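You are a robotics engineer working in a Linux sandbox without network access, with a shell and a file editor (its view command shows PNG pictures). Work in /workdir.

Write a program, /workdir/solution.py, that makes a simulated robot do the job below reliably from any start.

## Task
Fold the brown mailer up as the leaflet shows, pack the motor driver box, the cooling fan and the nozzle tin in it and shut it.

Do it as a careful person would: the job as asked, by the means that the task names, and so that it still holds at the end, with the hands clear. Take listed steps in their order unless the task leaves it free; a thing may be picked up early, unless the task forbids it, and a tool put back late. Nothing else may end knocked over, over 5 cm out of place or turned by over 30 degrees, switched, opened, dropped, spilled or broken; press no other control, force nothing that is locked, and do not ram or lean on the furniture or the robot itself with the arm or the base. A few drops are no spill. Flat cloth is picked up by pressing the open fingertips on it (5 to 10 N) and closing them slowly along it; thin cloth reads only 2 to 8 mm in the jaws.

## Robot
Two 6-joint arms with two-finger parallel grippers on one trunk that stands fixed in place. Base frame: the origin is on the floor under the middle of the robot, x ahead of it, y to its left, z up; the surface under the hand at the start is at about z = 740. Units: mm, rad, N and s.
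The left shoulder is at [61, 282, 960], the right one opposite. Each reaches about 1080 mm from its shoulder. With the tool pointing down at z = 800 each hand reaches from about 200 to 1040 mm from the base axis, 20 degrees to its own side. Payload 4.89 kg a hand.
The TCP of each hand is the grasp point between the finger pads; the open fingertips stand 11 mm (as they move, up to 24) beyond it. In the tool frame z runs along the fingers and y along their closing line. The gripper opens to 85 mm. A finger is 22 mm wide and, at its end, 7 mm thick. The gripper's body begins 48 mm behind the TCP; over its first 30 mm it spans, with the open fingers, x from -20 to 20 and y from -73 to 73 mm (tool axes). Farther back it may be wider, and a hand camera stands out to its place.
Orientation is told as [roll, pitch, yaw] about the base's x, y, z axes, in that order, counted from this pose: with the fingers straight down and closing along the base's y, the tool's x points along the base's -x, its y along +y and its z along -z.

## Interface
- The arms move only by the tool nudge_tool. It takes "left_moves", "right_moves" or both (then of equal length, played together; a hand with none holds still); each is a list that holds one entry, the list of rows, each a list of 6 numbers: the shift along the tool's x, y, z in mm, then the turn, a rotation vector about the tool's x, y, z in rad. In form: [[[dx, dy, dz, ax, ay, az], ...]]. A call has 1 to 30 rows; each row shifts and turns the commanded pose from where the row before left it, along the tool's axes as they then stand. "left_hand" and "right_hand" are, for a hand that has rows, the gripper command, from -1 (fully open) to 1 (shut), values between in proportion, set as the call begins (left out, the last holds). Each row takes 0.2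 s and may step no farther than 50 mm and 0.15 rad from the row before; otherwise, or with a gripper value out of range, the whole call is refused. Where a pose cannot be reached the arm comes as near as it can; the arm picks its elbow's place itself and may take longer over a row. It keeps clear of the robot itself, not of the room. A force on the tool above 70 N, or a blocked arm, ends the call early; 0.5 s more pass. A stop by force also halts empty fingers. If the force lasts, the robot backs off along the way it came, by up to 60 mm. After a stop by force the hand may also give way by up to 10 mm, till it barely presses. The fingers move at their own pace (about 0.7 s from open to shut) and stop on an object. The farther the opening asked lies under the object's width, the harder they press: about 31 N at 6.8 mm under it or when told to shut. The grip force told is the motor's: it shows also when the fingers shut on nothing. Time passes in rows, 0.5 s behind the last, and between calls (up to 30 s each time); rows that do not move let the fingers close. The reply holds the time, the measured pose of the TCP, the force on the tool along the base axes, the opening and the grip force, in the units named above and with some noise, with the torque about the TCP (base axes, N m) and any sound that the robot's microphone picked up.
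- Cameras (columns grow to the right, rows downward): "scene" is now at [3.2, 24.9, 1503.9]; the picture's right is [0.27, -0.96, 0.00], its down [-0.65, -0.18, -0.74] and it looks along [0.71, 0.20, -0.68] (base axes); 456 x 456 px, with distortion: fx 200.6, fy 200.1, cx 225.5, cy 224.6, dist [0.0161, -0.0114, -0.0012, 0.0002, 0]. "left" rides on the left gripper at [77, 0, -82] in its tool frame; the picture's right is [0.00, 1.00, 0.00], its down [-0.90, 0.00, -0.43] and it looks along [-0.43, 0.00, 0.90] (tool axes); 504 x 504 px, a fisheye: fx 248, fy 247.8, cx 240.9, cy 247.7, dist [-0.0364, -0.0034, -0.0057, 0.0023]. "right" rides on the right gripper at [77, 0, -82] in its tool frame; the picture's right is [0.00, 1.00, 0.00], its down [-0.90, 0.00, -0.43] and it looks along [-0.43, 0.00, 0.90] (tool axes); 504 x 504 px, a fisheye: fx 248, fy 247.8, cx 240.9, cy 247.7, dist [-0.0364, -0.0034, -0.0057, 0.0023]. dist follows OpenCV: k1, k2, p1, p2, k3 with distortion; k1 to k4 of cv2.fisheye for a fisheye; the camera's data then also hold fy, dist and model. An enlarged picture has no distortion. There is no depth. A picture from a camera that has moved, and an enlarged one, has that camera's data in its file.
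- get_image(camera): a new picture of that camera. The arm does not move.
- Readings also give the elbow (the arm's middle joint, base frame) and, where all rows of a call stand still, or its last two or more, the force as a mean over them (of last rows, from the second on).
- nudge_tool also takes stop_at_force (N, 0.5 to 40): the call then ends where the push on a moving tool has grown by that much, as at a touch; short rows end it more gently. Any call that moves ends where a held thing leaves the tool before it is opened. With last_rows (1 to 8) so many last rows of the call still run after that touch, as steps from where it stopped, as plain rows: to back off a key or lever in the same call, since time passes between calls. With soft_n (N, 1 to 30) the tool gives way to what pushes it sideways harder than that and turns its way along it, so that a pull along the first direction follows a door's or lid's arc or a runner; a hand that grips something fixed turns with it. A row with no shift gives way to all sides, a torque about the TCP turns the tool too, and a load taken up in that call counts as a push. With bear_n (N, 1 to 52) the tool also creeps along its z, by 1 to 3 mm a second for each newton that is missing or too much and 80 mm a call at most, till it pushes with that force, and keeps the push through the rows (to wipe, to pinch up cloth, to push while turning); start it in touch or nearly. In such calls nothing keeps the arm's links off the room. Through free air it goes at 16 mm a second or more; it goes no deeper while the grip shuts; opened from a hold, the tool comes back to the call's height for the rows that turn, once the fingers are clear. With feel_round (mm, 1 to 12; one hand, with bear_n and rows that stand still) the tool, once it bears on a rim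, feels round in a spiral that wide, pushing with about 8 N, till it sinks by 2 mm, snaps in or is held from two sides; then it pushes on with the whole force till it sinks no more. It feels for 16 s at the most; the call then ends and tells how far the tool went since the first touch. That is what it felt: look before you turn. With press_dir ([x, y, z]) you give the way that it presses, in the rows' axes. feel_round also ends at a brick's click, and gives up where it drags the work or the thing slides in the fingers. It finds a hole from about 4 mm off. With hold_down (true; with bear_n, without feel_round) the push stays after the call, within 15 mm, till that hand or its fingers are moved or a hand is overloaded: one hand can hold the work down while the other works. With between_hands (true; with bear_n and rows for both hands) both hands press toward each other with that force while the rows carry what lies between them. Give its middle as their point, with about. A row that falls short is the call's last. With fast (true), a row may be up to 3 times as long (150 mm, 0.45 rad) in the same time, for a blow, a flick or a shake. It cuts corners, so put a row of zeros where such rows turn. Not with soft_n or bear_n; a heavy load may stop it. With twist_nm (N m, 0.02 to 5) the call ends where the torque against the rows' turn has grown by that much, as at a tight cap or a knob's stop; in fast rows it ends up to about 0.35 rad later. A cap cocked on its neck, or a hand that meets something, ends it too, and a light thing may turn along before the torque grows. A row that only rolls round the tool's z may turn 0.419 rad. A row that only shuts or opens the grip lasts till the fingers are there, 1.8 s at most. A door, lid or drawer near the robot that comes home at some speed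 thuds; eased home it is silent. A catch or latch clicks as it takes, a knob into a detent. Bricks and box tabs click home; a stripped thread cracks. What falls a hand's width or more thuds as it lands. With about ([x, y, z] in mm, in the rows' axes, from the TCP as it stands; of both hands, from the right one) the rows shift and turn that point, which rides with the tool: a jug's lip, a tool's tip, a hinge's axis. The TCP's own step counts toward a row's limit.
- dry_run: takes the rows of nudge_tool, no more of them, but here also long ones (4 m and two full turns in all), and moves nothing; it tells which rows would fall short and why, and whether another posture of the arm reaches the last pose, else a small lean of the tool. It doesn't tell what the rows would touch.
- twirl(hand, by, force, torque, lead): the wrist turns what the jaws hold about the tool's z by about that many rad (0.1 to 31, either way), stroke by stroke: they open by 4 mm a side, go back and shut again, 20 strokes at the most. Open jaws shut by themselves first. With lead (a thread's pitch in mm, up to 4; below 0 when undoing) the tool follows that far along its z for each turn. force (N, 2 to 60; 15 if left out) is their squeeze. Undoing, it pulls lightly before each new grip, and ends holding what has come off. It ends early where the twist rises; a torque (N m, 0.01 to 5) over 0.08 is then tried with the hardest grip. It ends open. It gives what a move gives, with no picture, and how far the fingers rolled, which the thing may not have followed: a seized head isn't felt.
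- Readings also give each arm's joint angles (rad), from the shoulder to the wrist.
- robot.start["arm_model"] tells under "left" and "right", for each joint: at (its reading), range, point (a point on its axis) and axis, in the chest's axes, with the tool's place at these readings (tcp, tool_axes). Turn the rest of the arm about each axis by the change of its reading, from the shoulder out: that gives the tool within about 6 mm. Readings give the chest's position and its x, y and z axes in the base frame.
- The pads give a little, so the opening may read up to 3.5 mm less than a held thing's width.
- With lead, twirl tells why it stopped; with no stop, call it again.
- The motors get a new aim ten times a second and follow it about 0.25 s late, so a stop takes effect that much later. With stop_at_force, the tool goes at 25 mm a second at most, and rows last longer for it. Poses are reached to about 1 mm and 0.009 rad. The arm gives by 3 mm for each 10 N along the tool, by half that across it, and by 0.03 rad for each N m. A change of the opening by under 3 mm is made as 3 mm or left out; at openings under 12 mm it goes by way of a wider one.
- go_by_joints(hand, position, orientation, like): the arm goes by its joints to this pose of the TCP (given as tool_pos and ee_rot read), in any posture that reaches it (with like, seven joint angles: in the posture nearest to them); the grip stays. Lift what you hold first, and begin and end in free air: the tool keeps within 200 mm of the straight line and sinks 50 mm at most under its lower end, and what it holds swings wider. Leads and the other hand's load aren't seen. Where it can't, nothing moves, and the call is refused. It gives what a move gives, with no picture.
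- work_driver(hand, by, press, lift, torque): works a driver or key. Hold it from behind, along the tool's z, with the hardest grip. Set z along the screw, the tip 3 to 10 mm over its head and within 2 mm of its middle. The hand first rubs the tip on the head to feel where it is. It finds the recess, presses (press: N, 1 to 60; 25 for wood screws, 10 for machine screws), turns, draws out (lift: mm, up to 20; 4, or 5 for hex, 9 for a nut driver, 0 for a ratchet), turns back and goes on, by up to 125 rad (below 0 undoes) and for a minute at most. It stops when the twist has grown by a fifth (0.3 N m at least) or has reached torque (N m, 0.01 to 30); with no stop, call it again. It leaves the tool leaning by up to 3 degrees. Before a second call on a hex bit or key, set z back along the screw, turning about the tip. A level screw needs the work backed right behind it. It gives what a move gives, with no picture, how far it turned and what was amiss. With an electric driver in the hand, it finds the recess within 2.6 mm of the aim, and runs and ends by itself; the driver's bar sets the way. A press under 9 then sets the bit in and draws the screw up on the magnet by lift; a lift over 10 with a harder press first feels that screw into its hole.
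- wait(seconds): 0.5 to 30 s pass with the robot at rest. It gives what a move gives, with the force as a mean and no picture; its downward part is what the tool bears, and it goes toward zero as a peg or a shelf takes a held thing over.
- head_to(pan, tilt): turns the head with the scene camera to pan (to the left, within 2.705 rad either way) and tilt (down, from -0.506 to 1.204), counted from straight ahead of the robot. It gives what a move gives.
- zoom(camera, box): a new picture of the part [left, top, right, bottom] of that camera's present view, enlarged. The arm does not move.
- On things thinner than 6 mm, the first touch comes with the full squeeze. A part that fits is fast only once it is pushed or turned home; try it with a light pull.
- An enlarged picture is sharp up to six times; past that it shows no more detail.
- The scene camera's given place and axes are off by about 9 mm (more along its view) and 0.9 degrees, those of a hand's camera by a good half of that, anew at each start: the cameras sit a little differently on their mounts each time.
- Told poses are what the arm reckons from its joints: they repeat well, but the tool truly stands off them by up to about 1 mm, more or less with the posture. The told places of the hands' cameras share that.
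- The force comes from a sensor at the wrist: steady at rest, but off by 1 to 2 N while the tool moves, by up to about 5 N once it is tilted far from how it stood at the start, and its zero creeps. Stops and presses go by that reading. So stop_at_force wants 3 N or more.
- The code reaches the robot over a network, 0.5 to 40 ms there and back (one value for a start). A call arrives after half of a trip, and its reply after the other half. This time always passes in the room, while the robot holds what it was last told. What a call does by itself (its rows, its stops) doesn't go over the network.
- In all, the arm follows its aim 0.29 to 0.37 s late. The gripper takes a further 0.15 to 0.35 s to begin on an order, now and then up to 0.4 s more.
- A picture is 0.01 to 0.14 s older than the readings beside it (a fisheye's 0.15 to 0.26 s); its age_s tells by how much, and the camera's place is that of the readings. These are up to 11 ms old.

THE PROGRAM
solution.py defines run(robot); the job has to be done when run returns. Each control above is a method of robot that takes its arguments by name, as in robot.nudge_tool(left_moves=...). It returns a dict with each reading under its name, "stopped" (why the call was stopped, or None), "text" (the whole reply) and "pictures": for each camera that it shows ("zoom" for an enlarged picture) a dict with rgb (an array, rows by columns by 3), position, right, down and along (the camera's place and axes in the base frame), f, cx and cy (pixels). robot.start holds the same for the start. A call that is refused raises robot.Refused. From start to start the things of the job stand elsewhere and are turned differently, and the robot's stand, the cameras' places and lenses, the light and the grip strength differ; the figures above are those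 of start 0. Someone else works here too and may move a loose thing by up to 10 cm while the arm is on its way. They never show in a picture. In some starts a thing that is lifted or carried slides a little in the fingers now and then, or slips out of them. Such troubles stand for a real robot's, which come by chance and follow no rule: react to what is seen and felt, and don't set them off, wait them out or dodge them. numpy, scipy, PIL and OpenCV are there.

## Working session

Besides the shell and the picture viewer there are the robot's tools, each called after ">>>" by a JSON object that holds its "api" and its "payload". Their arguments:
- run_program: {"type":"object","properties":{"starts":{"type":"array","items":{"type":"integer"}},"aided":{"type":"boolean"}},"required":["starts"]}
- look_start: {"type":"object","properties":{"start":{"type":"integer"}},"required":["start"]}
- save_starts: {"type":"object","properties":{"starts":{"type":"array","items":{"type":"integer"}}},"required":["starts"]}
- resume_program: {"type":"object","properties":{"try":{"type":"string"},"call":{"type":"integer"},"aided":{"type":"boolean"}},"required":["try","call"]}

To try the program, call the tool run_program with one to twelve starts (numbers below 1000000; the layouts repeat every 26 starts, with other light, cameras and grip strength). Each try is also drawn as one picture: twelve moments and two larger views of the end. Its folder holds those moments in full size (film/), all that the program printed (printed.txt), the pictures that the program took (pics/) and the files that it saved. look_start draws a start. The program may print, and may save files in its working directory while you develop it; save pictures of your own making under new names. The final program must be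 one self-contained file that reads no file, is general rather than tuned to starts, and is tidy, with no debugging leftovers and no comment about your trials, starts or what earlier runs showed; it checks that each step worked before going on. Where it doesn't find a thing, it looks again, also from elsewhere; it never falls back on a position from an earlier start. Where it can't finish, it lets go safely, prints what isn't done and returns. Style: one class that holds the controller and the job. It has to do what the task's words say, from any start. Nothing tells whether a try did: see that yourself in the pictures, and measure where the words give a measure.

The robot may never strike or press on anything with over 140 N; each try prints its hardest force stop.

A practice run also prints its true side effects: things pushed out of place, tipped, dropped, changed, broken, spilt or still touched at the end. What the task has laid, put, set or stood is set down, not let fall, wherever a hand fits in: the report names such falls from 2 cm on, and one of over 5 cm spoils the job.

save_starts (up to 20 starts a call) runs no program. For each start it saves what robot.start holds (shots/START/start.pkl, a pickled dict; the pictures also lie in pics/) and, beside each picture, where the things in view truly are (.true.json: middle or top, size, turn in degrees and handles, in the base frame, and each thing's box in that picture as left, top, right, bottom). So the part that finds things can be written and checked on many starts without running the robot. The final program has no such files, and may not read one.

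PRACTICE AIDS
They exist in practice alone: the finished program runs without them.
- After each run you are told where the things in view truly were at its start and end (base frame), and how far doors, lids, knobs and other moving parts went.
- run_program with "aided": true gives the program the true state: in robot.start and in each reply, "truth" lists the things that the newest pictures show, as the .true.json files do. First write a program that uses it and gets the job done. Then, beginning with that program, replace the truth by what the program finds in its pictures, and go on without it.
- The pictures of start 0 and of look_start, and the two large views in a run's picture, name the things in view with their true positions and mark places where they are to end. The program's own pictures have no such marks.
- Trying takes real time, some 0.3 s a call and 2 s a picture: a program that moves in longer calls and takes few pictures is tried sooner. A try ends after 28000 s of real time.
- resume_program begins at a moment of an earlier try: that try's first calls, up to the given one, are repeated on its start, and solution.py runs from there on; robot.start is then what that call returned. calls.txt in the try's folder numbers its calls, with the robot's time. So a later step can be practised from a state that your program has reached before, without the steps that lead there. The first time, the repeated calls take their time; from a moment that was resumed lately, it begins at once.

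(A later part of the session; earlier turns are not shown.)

```bash
cd /workdir && ls -la dev && cat dev/mk.sh && wc -l dev/*.py
```

```text
total 228
drwxr-xr-x 3 agent agent  4096 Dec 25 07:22 .
drwxr-xr-x 7 agent agent  4096 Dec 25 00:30 ..
-rw-r--r-- 1 agent agent  1374 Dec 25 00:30 arm.py
-rw-r--r-- 1 agent agent  1076 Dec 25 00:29 cam.py
-rw-r--r-- 1 agent agent 11505 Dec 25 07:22 core.py
-rw-r--r-- 1 agent agent  4913 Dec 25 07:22 dbg.py
-rw-r--r-- 1 agent agent   724 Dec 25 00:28 e1.py
-rw-r--r-- 1 agent agent   419 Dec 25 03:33 e10.py
-rw-r--r-- 1 agent agent   735 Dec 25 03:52 e11.py
-rw-r--r-- 1 agent agent   693 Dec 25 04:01 e12.py
-rw-r--r-- 1 agent agent  1852 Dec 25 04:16 e13.py
-rw-r--r-- 1 agent agent   339 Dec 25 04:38 e14.py
-rw-r--r-- 1 agent agent   653 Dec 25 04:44 e15.py
-rw-r--r-- 1 agent agent  1134 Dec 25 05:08 e16.py
-rw-r--r-- 1 agent agent  2281 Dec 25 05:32 e17.py
-rw-r--r-- 1 agent agent   746 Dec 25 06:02 e18.py
-rw-r--r-- 1 agent agent   283 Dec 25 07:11 e19.py
-rw-r--r-- 1 agent agent   690 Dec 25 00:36 e2.py
-rw-r--r-- 1 agent agent   587 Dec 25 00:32 e3.py
-rw-r--r-- 1 agent agent  1822 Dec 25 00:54 e4.py
-rw-r--r-- 1 agent agent   888 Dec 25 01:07 e5.py
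-rw-r--r-- 1 agent agent  1049 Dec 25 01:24 e6.py
-rw-r--r-- 1 agent agent   506 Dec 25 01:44 e7.py
-rw-r--r-- 1 agent agent  1620 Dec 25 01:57 e8.py
-rw-r--r-- 1 agent agent   576 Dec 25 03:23 e9.py
-rw-r--r-- 1 agent agent  1573 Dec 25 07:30 ev.py
-rw-r--r-- 1 agent agent 12161 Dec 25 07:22 fold.py
-rw-r--r-- 1 agent agent  4854 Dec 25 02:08 geo.py
-rw-r--r-- 1 agent agent   504 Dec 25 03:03 ikcheck.py
-rw-r--r-- 1 agent agent 14979 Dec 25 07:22 items.py
-rwxr-xr-x 1 agent agent   198 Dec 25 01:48 last.sh
-rw-r--r-- 1 agent agent  3742 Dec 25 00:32 lib.py
-rw-r--r-- 1 agent agent  8473 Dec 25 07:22 lid.py
-rwxr-xr-x 1 agent agent   215 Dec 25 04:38 mk.sh
-rw-r--r-- 1 agent agent   659 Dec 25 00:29 mont.py
-rw-r--r-- 1 agent agent  1513 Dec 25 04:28 off.py
drwxr-xr-x 4 agent agent  4096 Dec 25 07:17 old
-rw-r--r-- 1 agent agent  9595 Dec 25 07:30 see.py
-rw-r--r-- 1 agent agent   457 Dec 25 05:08 st.py
-rw-r--r-- 1 agent agent  2766 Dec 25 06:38 t.py
-rw-r--r-- 1 agent agent  6870 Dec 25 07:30 vis.py
-rw-r--r-- 1 agent agent  7517 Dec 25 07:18 vis2.py
#!/bin/bash
cd /workdir; cat dev/core.py dev/dbg.py dev/vis.py dev/vis2.py dev/see.py dev/items.py dev/fold.py dev/lid.py dev/$1.py > solution.py; python3 -c "import ast;ast.parse(open('solution.py').read())"; date
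    28 dev/arm.py
    24 dev/cam.py
   259 dev/core.py
    67 dev/dbg.py
    16 dev/e1.py
     9 dev/e10.py
    14 dev/e11.py
    13 dev/e12.py
    30 dev/e13.py
    11 dev/e14.py
    13 dev/e15.py
    12 dev/e16.py
    21 dev/e17.py
    14 dev/e18.py
     4 dev/e19.py
    16 dev/e2.py
    12 dev/e3.py
    33 dev/e4.py
    16 dev/e5.py
    18 dev/e6.py
    13 dev/e7.py
    29 dev/e8.py
    10 dev/e9.py
    25 dev/ev.py
   220 dev/fold.py
    81 dev/geo.py
    10 dev/ikcheck.py
   285 dev/items.py
    70 dev/lib.py
   159 dev/lid.py
    13 dev/mont.py
    23 dev/off.py
   176 dev/see.py
     5 dev/st.py
    45 dev/t.py
   125 dev/vis.py
   156 dev/vis2.py
  2075 total
```

```bash
cd /workdir && cat dev/core.py dev/dbg.py dev/e18.py dev/e17.py
```

```text
import contextlib
import math
import re

import cv2
import numpy as np
from scipy.optimize import least_squares
from scipy.spatial.transform import Rotation

TABLE = 740.0
HALF = 1.4
GIVE = 0.3
TRIES = 4
RIDGE = (82.5, 18, 71)
UP = np.array([0.0, 0, 1])
DOWN = np.diag([-1.0, 1.0, -1.0])
UPRIGHT = np.array([[0.0, -1, 0], [-1, 0, 0], [0, 0, -1]])
HAND = {1: "right", -1: "left"}
SHOULDER = {1: np.array([60.0, -420]), -1: np.array([60.0, 420])}
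DRIVER, FAN, TIN = "motor driver box", "cooling fan", "nozzle tin"
ITEMS = {DRIVER: (82, 50, 17), FAN: (50, 50, 16), TIN: (45, 45, 16)}
SLOTS = {DRIVER: (-40, 3.5), FAN: (22, 27), TIN: (19, -23)}


def vec(*values):
    return np.array(values, float)


def sin(degrees):
    return math.sin(math.radians(degrees))


def cos(degrees):
    return math.cos(math.radians(degrees))


def turn(axis, degrees):
    axis = np.asarray(axis, float)
    return Rotation.from_rotvec(axis / np.linalg.norm(axis) * math.radians(degrees)).as_matrix()


def spin(degrees):
    return turn((0, 0, 1), degrees)


def attitude(roll=0.0, lean=0.0, toward=0.0):
    """Tool axes in the mailer's frame: rolled about the vertical, then the wrist leant toward an azimuth."""
    return turn((-sin(toward), cos(toward), 0), lean) @ spin(roll) @ UPRIGHT


def tip_reach(opening):
    """How far the fingertips stand beyond the TCP."""
    return math.sqrt(57.0 ** 2 - (opening / 2 - 6.3) ** 2) - 32.95


def standoff(att, normal):
    """How far the middle of the shut fingertips is from a plane that they touch."""
    x, y, z = att.T @ -normal
    pad = 6 * abs(x) + 5 * math.hypot(x, z) - 5 * z + 6.5 * abs(y)
    return max(pad, 7.5 * abs(x) + 13 * abs(y) - 7 * z)


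def within_reach(side, spot, reach):
    """The spot, drawn in toward the shoulder if it lies farther off than this."""
    way = spot[:2] - SHOULDER[side]
    return vec(*(SHOULDER[side] + way * min(1, reach / np.linalg.norm(way))), spot[2])


def mirrored(points):
    return [(-u, v) for u, v in reversed(points)]


def symmetric(half):
    return list(half) + mirrored(half)


def make_panels():
    """name: (parent, point on the crease, crease axis, outline), all on the flat blank."""
    notch = [(11 * sin(a), -125.5 + 11 * cos(a)) for a in (15, 45, 70, 90)]
    corner = [(54 + 18 * cos(a), 279 + 18 * sin(a)) for a in (0, 22, 45, 68, 90)]
    panels = {
        "base": (None, (0, 0), (1, 0, 0), symmetric([(88.3, -56.5), (88.3, 56.5)])),
        "front": ("base", (0, -56.5), (-1, 0, 0), symmetric(notch + [(85, -125.5), (85, -56.5)])),
        "back": ("base", (0, 56.5), (1, 0, 0), symmetric([(85, 56.5), (85, 125.7)])),
        "lid": ("back", (0, 125.7), (1, 0, 0), symmetric([(77.2, 125.7), (77.2, 235.1)])),
        "tuck": ("lid", (0, 235.1), (1, 0, 0), symmetric([(72, 235.1)] + corner)),
    }
    ear = [(85, 59.3), (134, 59.3), (137.3, 62.5), (137.3, 108), (113, 122), (85, 123.5)]
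    wing = [(77.2, 128.5), (87, 130), (100, 136), (115, 148), (127, 161), (137, 175), (137, 208), (77.2, 228)]
    right = {
        "front_ear": ("front", 85, [(u, -v) for u, v in reversed(ear)]),
        "back_ear": ("back", 85, ear),
        "wing": ("lid", 77.2, wing),
        "outer": ("base", 88.3, [(88.3, -58), (157.4, -58), (157.4, 58), (88.3, 58)]),
        "top": ("outer", 157.4, [(157.4, -54), (164.1, -54), (164.1, 54), (157.4, 54)]),
        "inner": ("top", 164.1, [(164.1, -54), (230.5, -50.5), (230.5, 50.5), (164.1, 54)]),
    }
    for side, hand in HAND.items():
        for name, (parent, u, outline) in right.items():
            parent = f"{hand}_{parent}" if parent in right else parent
            outline = outline if side > 0 else mirrored(outline)
            panels[f"{hand}_{name}"] = (parent, (side * u, 0), (0, -side, 0), outline)
    return panels


PANELS = make_panels()


def fold(angles):
    """Rotation and shift of each panel from the flat blank, for these crease angles."""
    placed = {}
    for name, (parent, point, axis, _) in PANELS.items():
        if parent is None:
            placed[name] = (np.eye(3), np.zeros(3))
            continue
        rot, shift = placed[parent]
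        pivot, bend = vec(*point, HALF), turn(axis, angles.get(name, 0.0))
        placed[name] = (rot @ bend, shift + rot @ (pivot - bend @ pivot))
    return placed


def on_panel(name, angles, u, v, z=HALF):
    """Where a point of the flat blank lies at these crease angles, and how its panel is turned."""
    rot, shift = fold(angles)[name]
    return rot @ vec(u, v, z) + shift, rot


def against(name, angles, u, v, att, gap=0.0):
    """Place and attitude of shut fingertips that touch the outside of a panel."""
    point, rot = on_panel(name, angles, u, v, 0)
    return point - rot[:, 2] * (standoff(att, -rot[:, 2]) + gap), att


class Setback(Exception):
    """A step did not work."""


class Motion:
    def __init__(self, robot):
        self.robot = robot
        self.reading = robot.start
        self.aim = {hand: self.pose(hand) for hand in HAND.values()}
        self.opening = {hand: max(0.0, min(85.0, robot.start[f"{hand}_gripper_width"])) for hand in HAND.values()}
        self.origin, self.yaw, self.angles = vec(0, 0, TABLE), 0.0, {}
        self.clicks, self.locked = 0, set()
        self.mounts = {camera: np.zeros(6) for camera in ("scene", "left", "right")}
        self.wide = self.table = self.spots = self.bare = None
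        self.bias = np.zeros(3)
        self.places, self.lifted, self.packed = {}, set(), set()
        self.holding, self.load = {}, None

    def pose(self, hand):
        rot = Rotation.from_euler("xyz", self.reading[f"{hand}_ee_rot"]).as_matrix() @ DOWN
        return np.array(self.reading[f"{hand}_tool_pos"], float), rot

    def rows(self, hand, path, step, pivot):
        """Rows that lead the commanded pose along the path, with the pivot on straight lines, and the pose after each."""
        pos, rot = self.aim[hand]
        rows, poses = [], []
        for goal, goal_rot, *pace in path:
            twist = Rotation.from_matrix(rot.T @ goal_rot).as_rotvec()
            begin, end = pos + rot @ pivot, goal + goal_rot @ pivot
            stride = pace[0] if pace and pace[0] else step
            way = np.linalg.norm(end - begin)
            swing = np.linalg.norm(np.cross(twist, pivot))
            count = max(1, math.ceil(max(way / stride, (way + swing) / 49.5, np.linalg.norm(twist) / 0.148)))
            part = Rotation.from_rotvec(twist / count).as_matrix()
            for k in range(1, count + 1):
                ahead = begin + (end - begin) * k / count - rot @ part @ pivot
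                rows.append([float(x) for x in (*(rot.T @ (ahead - pos)), *(twist / count))])
                pos, rot = ahead, rot @ part
                poses.append((pos, rot))
        return rows, poses

    def move(self, paths, step=45.0, openings=None, pivot=(0, 0, 0), carrying=False, **options):
        """Leads one hand or both along paths of base-frame poses."""
        plans = {hand: self.rows(hand, path, step, vec(*pivot)) for hand, path in paths.items()}
        total = max(len(rows) for rows, _ in plans.values())
        for rows, poses in plans.values():
            poses += [poses[-1]] * (total - len(rows))
            rows += [[0.0] * 6] * (total - len(rows))
        for first in range(0, total, 30):
            call = dict(options)
            for hand, (rows, _) in plans.items():
                call[f"{hand}_moves"] = [rows[first:first + 30]]
                if first == 0 and (openings or {}).get(hand) is not None:
                    self.opening[hand] = openings[hand]
                    call[f"{hand}_hand"] = 1 - 2 * openings[hand] / 85
            self.reading = self.robot.nudge_tool(**call)
            stopped = self.reading["stopped"] or ("out of reach" if "out of reach" in self.reading["text"] else None)
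            self.clicks += self.reading["text"].count("click")
            for hand, (_, poses) in plans.items():
                self.aim[hand] = self.pose(hand) if stopped else poses[min(first + 30, total) - 1]
            if stopped and "stop_at_force" in options and "left the tool" not in stopped and "reach" not in stopped:
                return True
            if stopped and (carrying or "left the tool" not in stopped):
                raise Setback(stopped)
            if stopped:
                row = re.search(r"row (\d+)", stopped)
                done = min(first + (int(row.group(1)) if row else 1), total) - 1
                return self.move({hand: poses[done:] for hand, (_, poses) in plans.items()}, 49, None, pivot, **options)

    @staticmethod
    def fingertip(side, opening, finger):
        """Tool-frame place of the fingertips' middle (finger 0) or of one pad's tip (finger 1 or -1)."""
        return vec(0, -side * finger * opening / 2, tip_reach(opening))

    def path(self, side, points, opening=None, finger=0):
        """Base-frame poses for fingertip places and attitudes in the mailer's frame, mirrored for the left hand."""
        tip = self.fingertip(side, self.opening[HAND[side]] if opening is None else opening, finger)
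        frame = spin(self.yaw) @ np.diag([float(side), 1, 1])
        poses = []
        for point, att, *pace in points:
            rot = frame @ att @ np.diag([1.0, side, 1])
            poses.append((self.origin + frame @ vec(*point) - rot @ tip, rot, *pace))
        return poses

    def go(self, side, points, opening=None, step=45.0, finger=0, **options):
        hand = HAND[side]
        pivot = self.fingertip(side, self.opening[hand] if opening is None else opening, finger)
        return self.move({hand: self.path(side, points, opening, finger)}, step, {hand: opening}, pivot, **options)

    def tip(self, side, finger=0, aimed=False):
        """Measured or commanded place of the fingertips in the mailer's frame, mirrored for the left."""
        hand = HAND[side]
        pos, rot = self.aim[hand] if aimed else self.pose(hand)
        tip = pos + rot @ self.fingertip(side, self.opening[hand], finger)
        return vec(side, 1, 1) * (spin(self.yaw).T @ (tip - self.origin))

    def settle(self, side):
        """In free air the measured place tells where the commanded one is."""
        hand = HAND[side]
        self.aim[hand] = (self.pose(hand)[0], self.aim[hand][1])

    def width(self, side):
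        return self.reading[f"{HAND[side]}_gripper_width"]

    def force(self, side):
        return vec(side, 1, 1) * (spin(self.yaw).T @ np.array(self.reading[f"{HAND[side]}_wrist_force"]))

    def bear(self, side, way, newtons, points=(), rows=0, finger=0, **options):
        """Pushes with a force in a direction of the mailer's frame, first at rest and then along the points."""
        hand = HAND[side]
        way = spin(self.yaw) @ (vec(side, 1, 1) * way)
        path = [self.aim[hand]] * rows + self.path(side, points, None, finger)
        press = [float(x) for x in self.aim[hand][1].T @ way]
        self.move({hand: path}, bear_n=newtons, press_dir=press, **options)
        pos, rot = self.aim[hand]
        self.aim[hand] = (pos + way * (way @ (self.pose(hand)[0] - pos) + GIVE * newtons), rot)

    def still(self, side, rows=1, opening=None):
        hand = HAND[side]
        self.move({hand: [self.aim[hand]] * rows}, openings={hand: opening})

    def let_go(self, side, height=110):
        hand = HAND[side]
        self.holding.pop(side, None)
        self.move({hand: [(self.aim[hand][0] + height * UP, self.aim[hand][1])]})
        self.settle(side)

np.set_printoptions(precision=1, suppress=True, linewidth=220)
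TN={'front wall':'front','back wall':'back','lid':'lid','tuck flap':'tuck'}
for _h in ('left','right'):
    for _a,_b in (('front ear','front_ear'),('back ear','back_ear'),('lid wing','wing'),('outer wall','outer'),('wall top','top'),('inner wall','inner')): TN[f'{_h} {_a}']=f'{_h}_{_b}'
ab=lambda n:''.join(w[0] for w in n.split('_')) if '_' in n else n
class Spy:
    """wraps the robot: counts calls, keeps the newest truth"""
    def __init__(s,robot): s.r=robot; s.start=robot.start; s.Refused=robot.Refused; s.n=0; s.T={}; s.note(robot.start)
    def note(s,r):
        if r.get('truth') is not None:
            s.fresh={t['name'].replace('brown mailer ',''):t for t in r['truth']}; s.T.update(s.fresh)
        for l in r.get('text','').split('\n'):
            if any(w in l for w in ('heard','short of','fell short','leant','out of reach')): print('  >>',s.n,l[:200])
        return r
    def __getattr__(s,k):
        def f(**a):
            s.n+=1; return s.note(getattr(s.r,k)(**a))
        return f
class Dbg:
    shown={}
    def true_angles(s): return {TN[n]:t['now'] for n,t in s.robot.fresh.items() if n in TN}
    def true_pose(s):
        from scipy.optimize import least_squares
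        T=s.robot.T; F=s.robot.fresh; m=T['brown mailer']
        P={'front wall':(0,-56.5),'back wall':(0,56.5),'left outer wall':(-88.3,0),'right outer wall':(88.3,0)}
        pairs=[((0,0),m['centre'][:2])]+[(P[n],F[n]['pivot'][:2]) for n in P if n in F]
        for h,sd in (('left',-1),('right',1)):
            n=h+' inner wall'
            if n in F and abs(F[n]['centre'][2]-741.4)<1.5 and abs(F[n]['now'])<3: pairs+=[((sd*198.1,0),F[n]['centre'][:2]),((sd*224.4,0),F[n]['handles'][0][:2]),((sd*164.1,0),F[n]['pivot'][:2])]
        def res(x): return np.r_[np.concatenate([x[:2]+spin(x[2])[:2,:2]@vec(*a)-b for a,b in pairs]),x[2]-m['yaw']]
        return least_squares(res,vec(*m['centre'][:2],m['yaw'])).x
    def use_truth(s):
        x=s.true_pose(); s.origin=vec(x[0],x[1],TABLE); s.yaw=x[2]
    saved=[]
    def report(s,views,count,expected):
        import pickle
        if not hasattr(s.robot,'fresh'): print('loc',s.robot.n,s.place,count,{k:round(s.angles[k]) for k in expected}); return
        x=s.true_pose(); d=(spin(s.yaw).T@(vec(x[0],x[1],TABLE)-s.origin))[:2]; A={TN[n]:t['now'] for n,t in s.robot.T.items() if n in TN}
        print(f"loc #{s.robot.n} n{count} err{np.r_[d,x[2]-s.yaw]} "+' '.join(f"{ab(k)}={A[k]:.0f}({s.angles.get(k,0)-A[k]:+.0f})" for k in A if k in expected))
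        import copy
        s.saved.append(copy.deepcopy(dict(views=[{k:(np.uint8(w) if k=='rgb' else w) for k,w in v.items() if k!='evidence'} for v in views],true=x,A=A,mounts=s.mounts,expected=expected,est=s.place,angles=dict(s.angles),n=s.robot.n,state={k:getattr(s,k) for k in ('origin','yaw','angles','mounts','opening','aim','table','places','clicks','locked','bias','lifted','packed','holding','load')})))
        pickle.dump(s.saved,open('locs.pkl','wb'))
    quiet=()
    def log(s,tag,side=None,finger=0,item=None):
        if s.quiet is True or any(q in tag for q in s.quiet): return
        out=f"{tag} #{s.robot.n} t{s.reading['time_s']:.0f}"
        if side: out+=f" tip{s.tip(side,finger)} F{s.force(side)} w{s.reading[HAND[side]+'_gripper_width']:.0f}/{s.reading[HAND[side]+'_gripper_force']:.0f}"
        if hasattr(s.robot,'fresh'):
            if item:
                t=s.robot.T.get(item[0]); print(out,t and f"err{spin(s.yaw)[:2,:2].T@(vec(*t['centre'][:2])-item[1])} {wrapped(t['yaw']-item[2],90):.0f} z{t['centre'][2]:.0f}"); return
            x=s.true_pose(); d=(spin(s.yaw).T@(vec(x[0],x[1],TABLE)-s.origin))[:2]
            out+=f" off{np.r_[d,x[2]-s.yaw]} "+('tilt%d '%s.robot.T['brown mailer']['tilt'] if s.robot.T['brown mailer']['tilt'] else '')+' '.join(f'{ab(n)}={a:.0f}' for n,a in sorted(s.true_angles().items()) if abs(a)>1.5 and abs(a-s.shown.get(n,999))>1.4)
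            s.shown.update({n:a for n,a in s.true_angles().items() if abs(a-s.shown.get(n,999))>1.4})
        print(out)
    def snap(s,c=(0,20,60),half=200):
        if not hasattr(s,'_cam'): s._cam=s.robot.start.get('pictures',{}).get('scene') or s.robot.get_image(camera='scene')['pictures']['scene']
        cam=s._cam; q=s.origin+spin(s.yaw)@vec(*c)-cam['position']; z=q@cam['along']
        x=cam['cx']+cam['f']*(q@cam['right'])/z; y=cam['cy']+cam['f']*(q@cam['down'])/z; h=cam['f']*half/z
        s.robot.zoom(camera='scene',box=[int(x-h),int(y-h),int(x+h),int(y+h)])
    def restore(s,state):
        for k,v in state.items(): setattr(s,k,v)
        s.wide=s.look('scene')
    first=last=None
    def pick_steps(s,steps):
        names=[w for w,*_ in steps]; a=next((k for k,n in enumerate(names) if s.first and s.first in n),0); b=next((k+1 for k,n in enumerate(names) if s.last and s.last in n),len(names))
        return steps[a:b]
class Job(Shutting,Dbg):
    quiet=('STEP','set ','parked','held','edge','peeled','carried','curled','motor driver box 0','cooling fan 0','nozzle tin 0','ear','rolled','foot','pressed 1','28','lid bent','wing 140','tuck 113','lid 66')
    def report(s,*a):
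        import io,contextlib
        with contextlib.redirect_stdout(io.StringIO()) as f: Dbg.report(s,*a)
        open('locs.txt','a').write(f.getvalue())
    def log(s,tag,*a,**k):
        import io,contextlib
        q=s.quiet; s.quiet=()
        with contextlib.redirect_stdout(io.StringIO()) as f: Dbg.log(s,tag,*a,**k)
        s.quiet=q; open('locs.txt','a').write(f.getvalue())
        if tag=='trouble': print(f.getvalue()[:200].rstrip())
def run(robot):
    Job(Spy(robot)).run()
array=np.array
STATE={'origin': array([696.079884,  78.06741 , 740.      ]), 'yaw': np.float64(-96.95149825318306), 'angles': {'right_wing': np.float64(22.73463133181455), 'left_back_ear': np.float64(-22.933690586655164), 'right_back_ear': np.float64(90.33990827275807), 'lid': np.float64(-23.83457526057176), 'back': np.float64(76.1017570417884), 'front': np.float64(81.95328148356916), 'left_front_ear': np.float64(-40.40790933879925), 'right_front_ear': np.float64(85.77299212364126), 'right_inner': 125, 'right_outer': 90, 'right_top': 53}, 'mounts': {'scene': array([ 0.25196 ,  6.31406 ,  9.553754, -0.761093,  0.555838,  1.160901]), 'left': array([-1.312424,  1.16449 ,  3.992549, -0.18675 , -0.117429, -0.486864]), 'right': array([ 2.212477,  0.074805,  3.169588, -0.063691,  0.675484, -0.486448])}, 'opening': {'left': 0, 'right': 0}, 'aim': {'right': (array([712.92214 ,  -7.026722, 783.700772]), array([[-9.919322e-01,  1.267693e-01,  2.151337e-16],
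       [ 1.267693e-01,  9.919322e-01,  4.526012e-17],
       [ 2.076605e-16, -7.216732e-17, -1.000000e+00]])), 'left': (array([682.955314,  89.802253, 836.46394 ]), array([[-9.919322e-01,  8.806134e-02, -9.119018e-02],
       [ 1.267693e-01,  6.890540e-01, -7.135363e-01],
       [ 1.386066e-17, -7.193398e-01, -6.946584e-01]]))}, 'table': (0, 575, -465), 'places': {}, 'clicks': 0}
class Job(Shutting,Dbg):
    quiet=('edge','curled','rest','peeled','pressing','held','ear','front','rolled','w40','over','10','block')
def seq(j):
    j.fold_ear(-1,'front'); j.fold_ear(-1,'back'); j.straighten_front(-1); j.roll_side(-1); j.lock_side(-1,False)
    j.let_go(-1,80); j.rest(1,-1); j.locate(lid=-30); j.find_items(ITEMS,j.overview()); j.quiet=('pressing','held')
    for n in ITEMS: j.stow(n); j.snap(half=150)
    j.rest(1,-1); j.shut(); j.snap(half=150)
def run(robot):
    j=Job(Spy(robot)); aim=j.aim; j.restore(STATE); j.aim=aim; j.opening={'left':0,'right':0}; j.table=(0,575,-465)
    p,r=j.aim['right']; j.aim['right']=(p-vec(0,0,14),r)
    roll={f"right_{name}": 90 for name in ("outer", "top", "inner", "front_ear", "back_ear")}; j.angles.update(roll,front=89,back=85); j.locked=set(roll)
    try:
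        j.locate(); seq(j)
    except Setback as e:
        print('SETBACK',str(e)[:300]); j.log('end'); j.snap()
```

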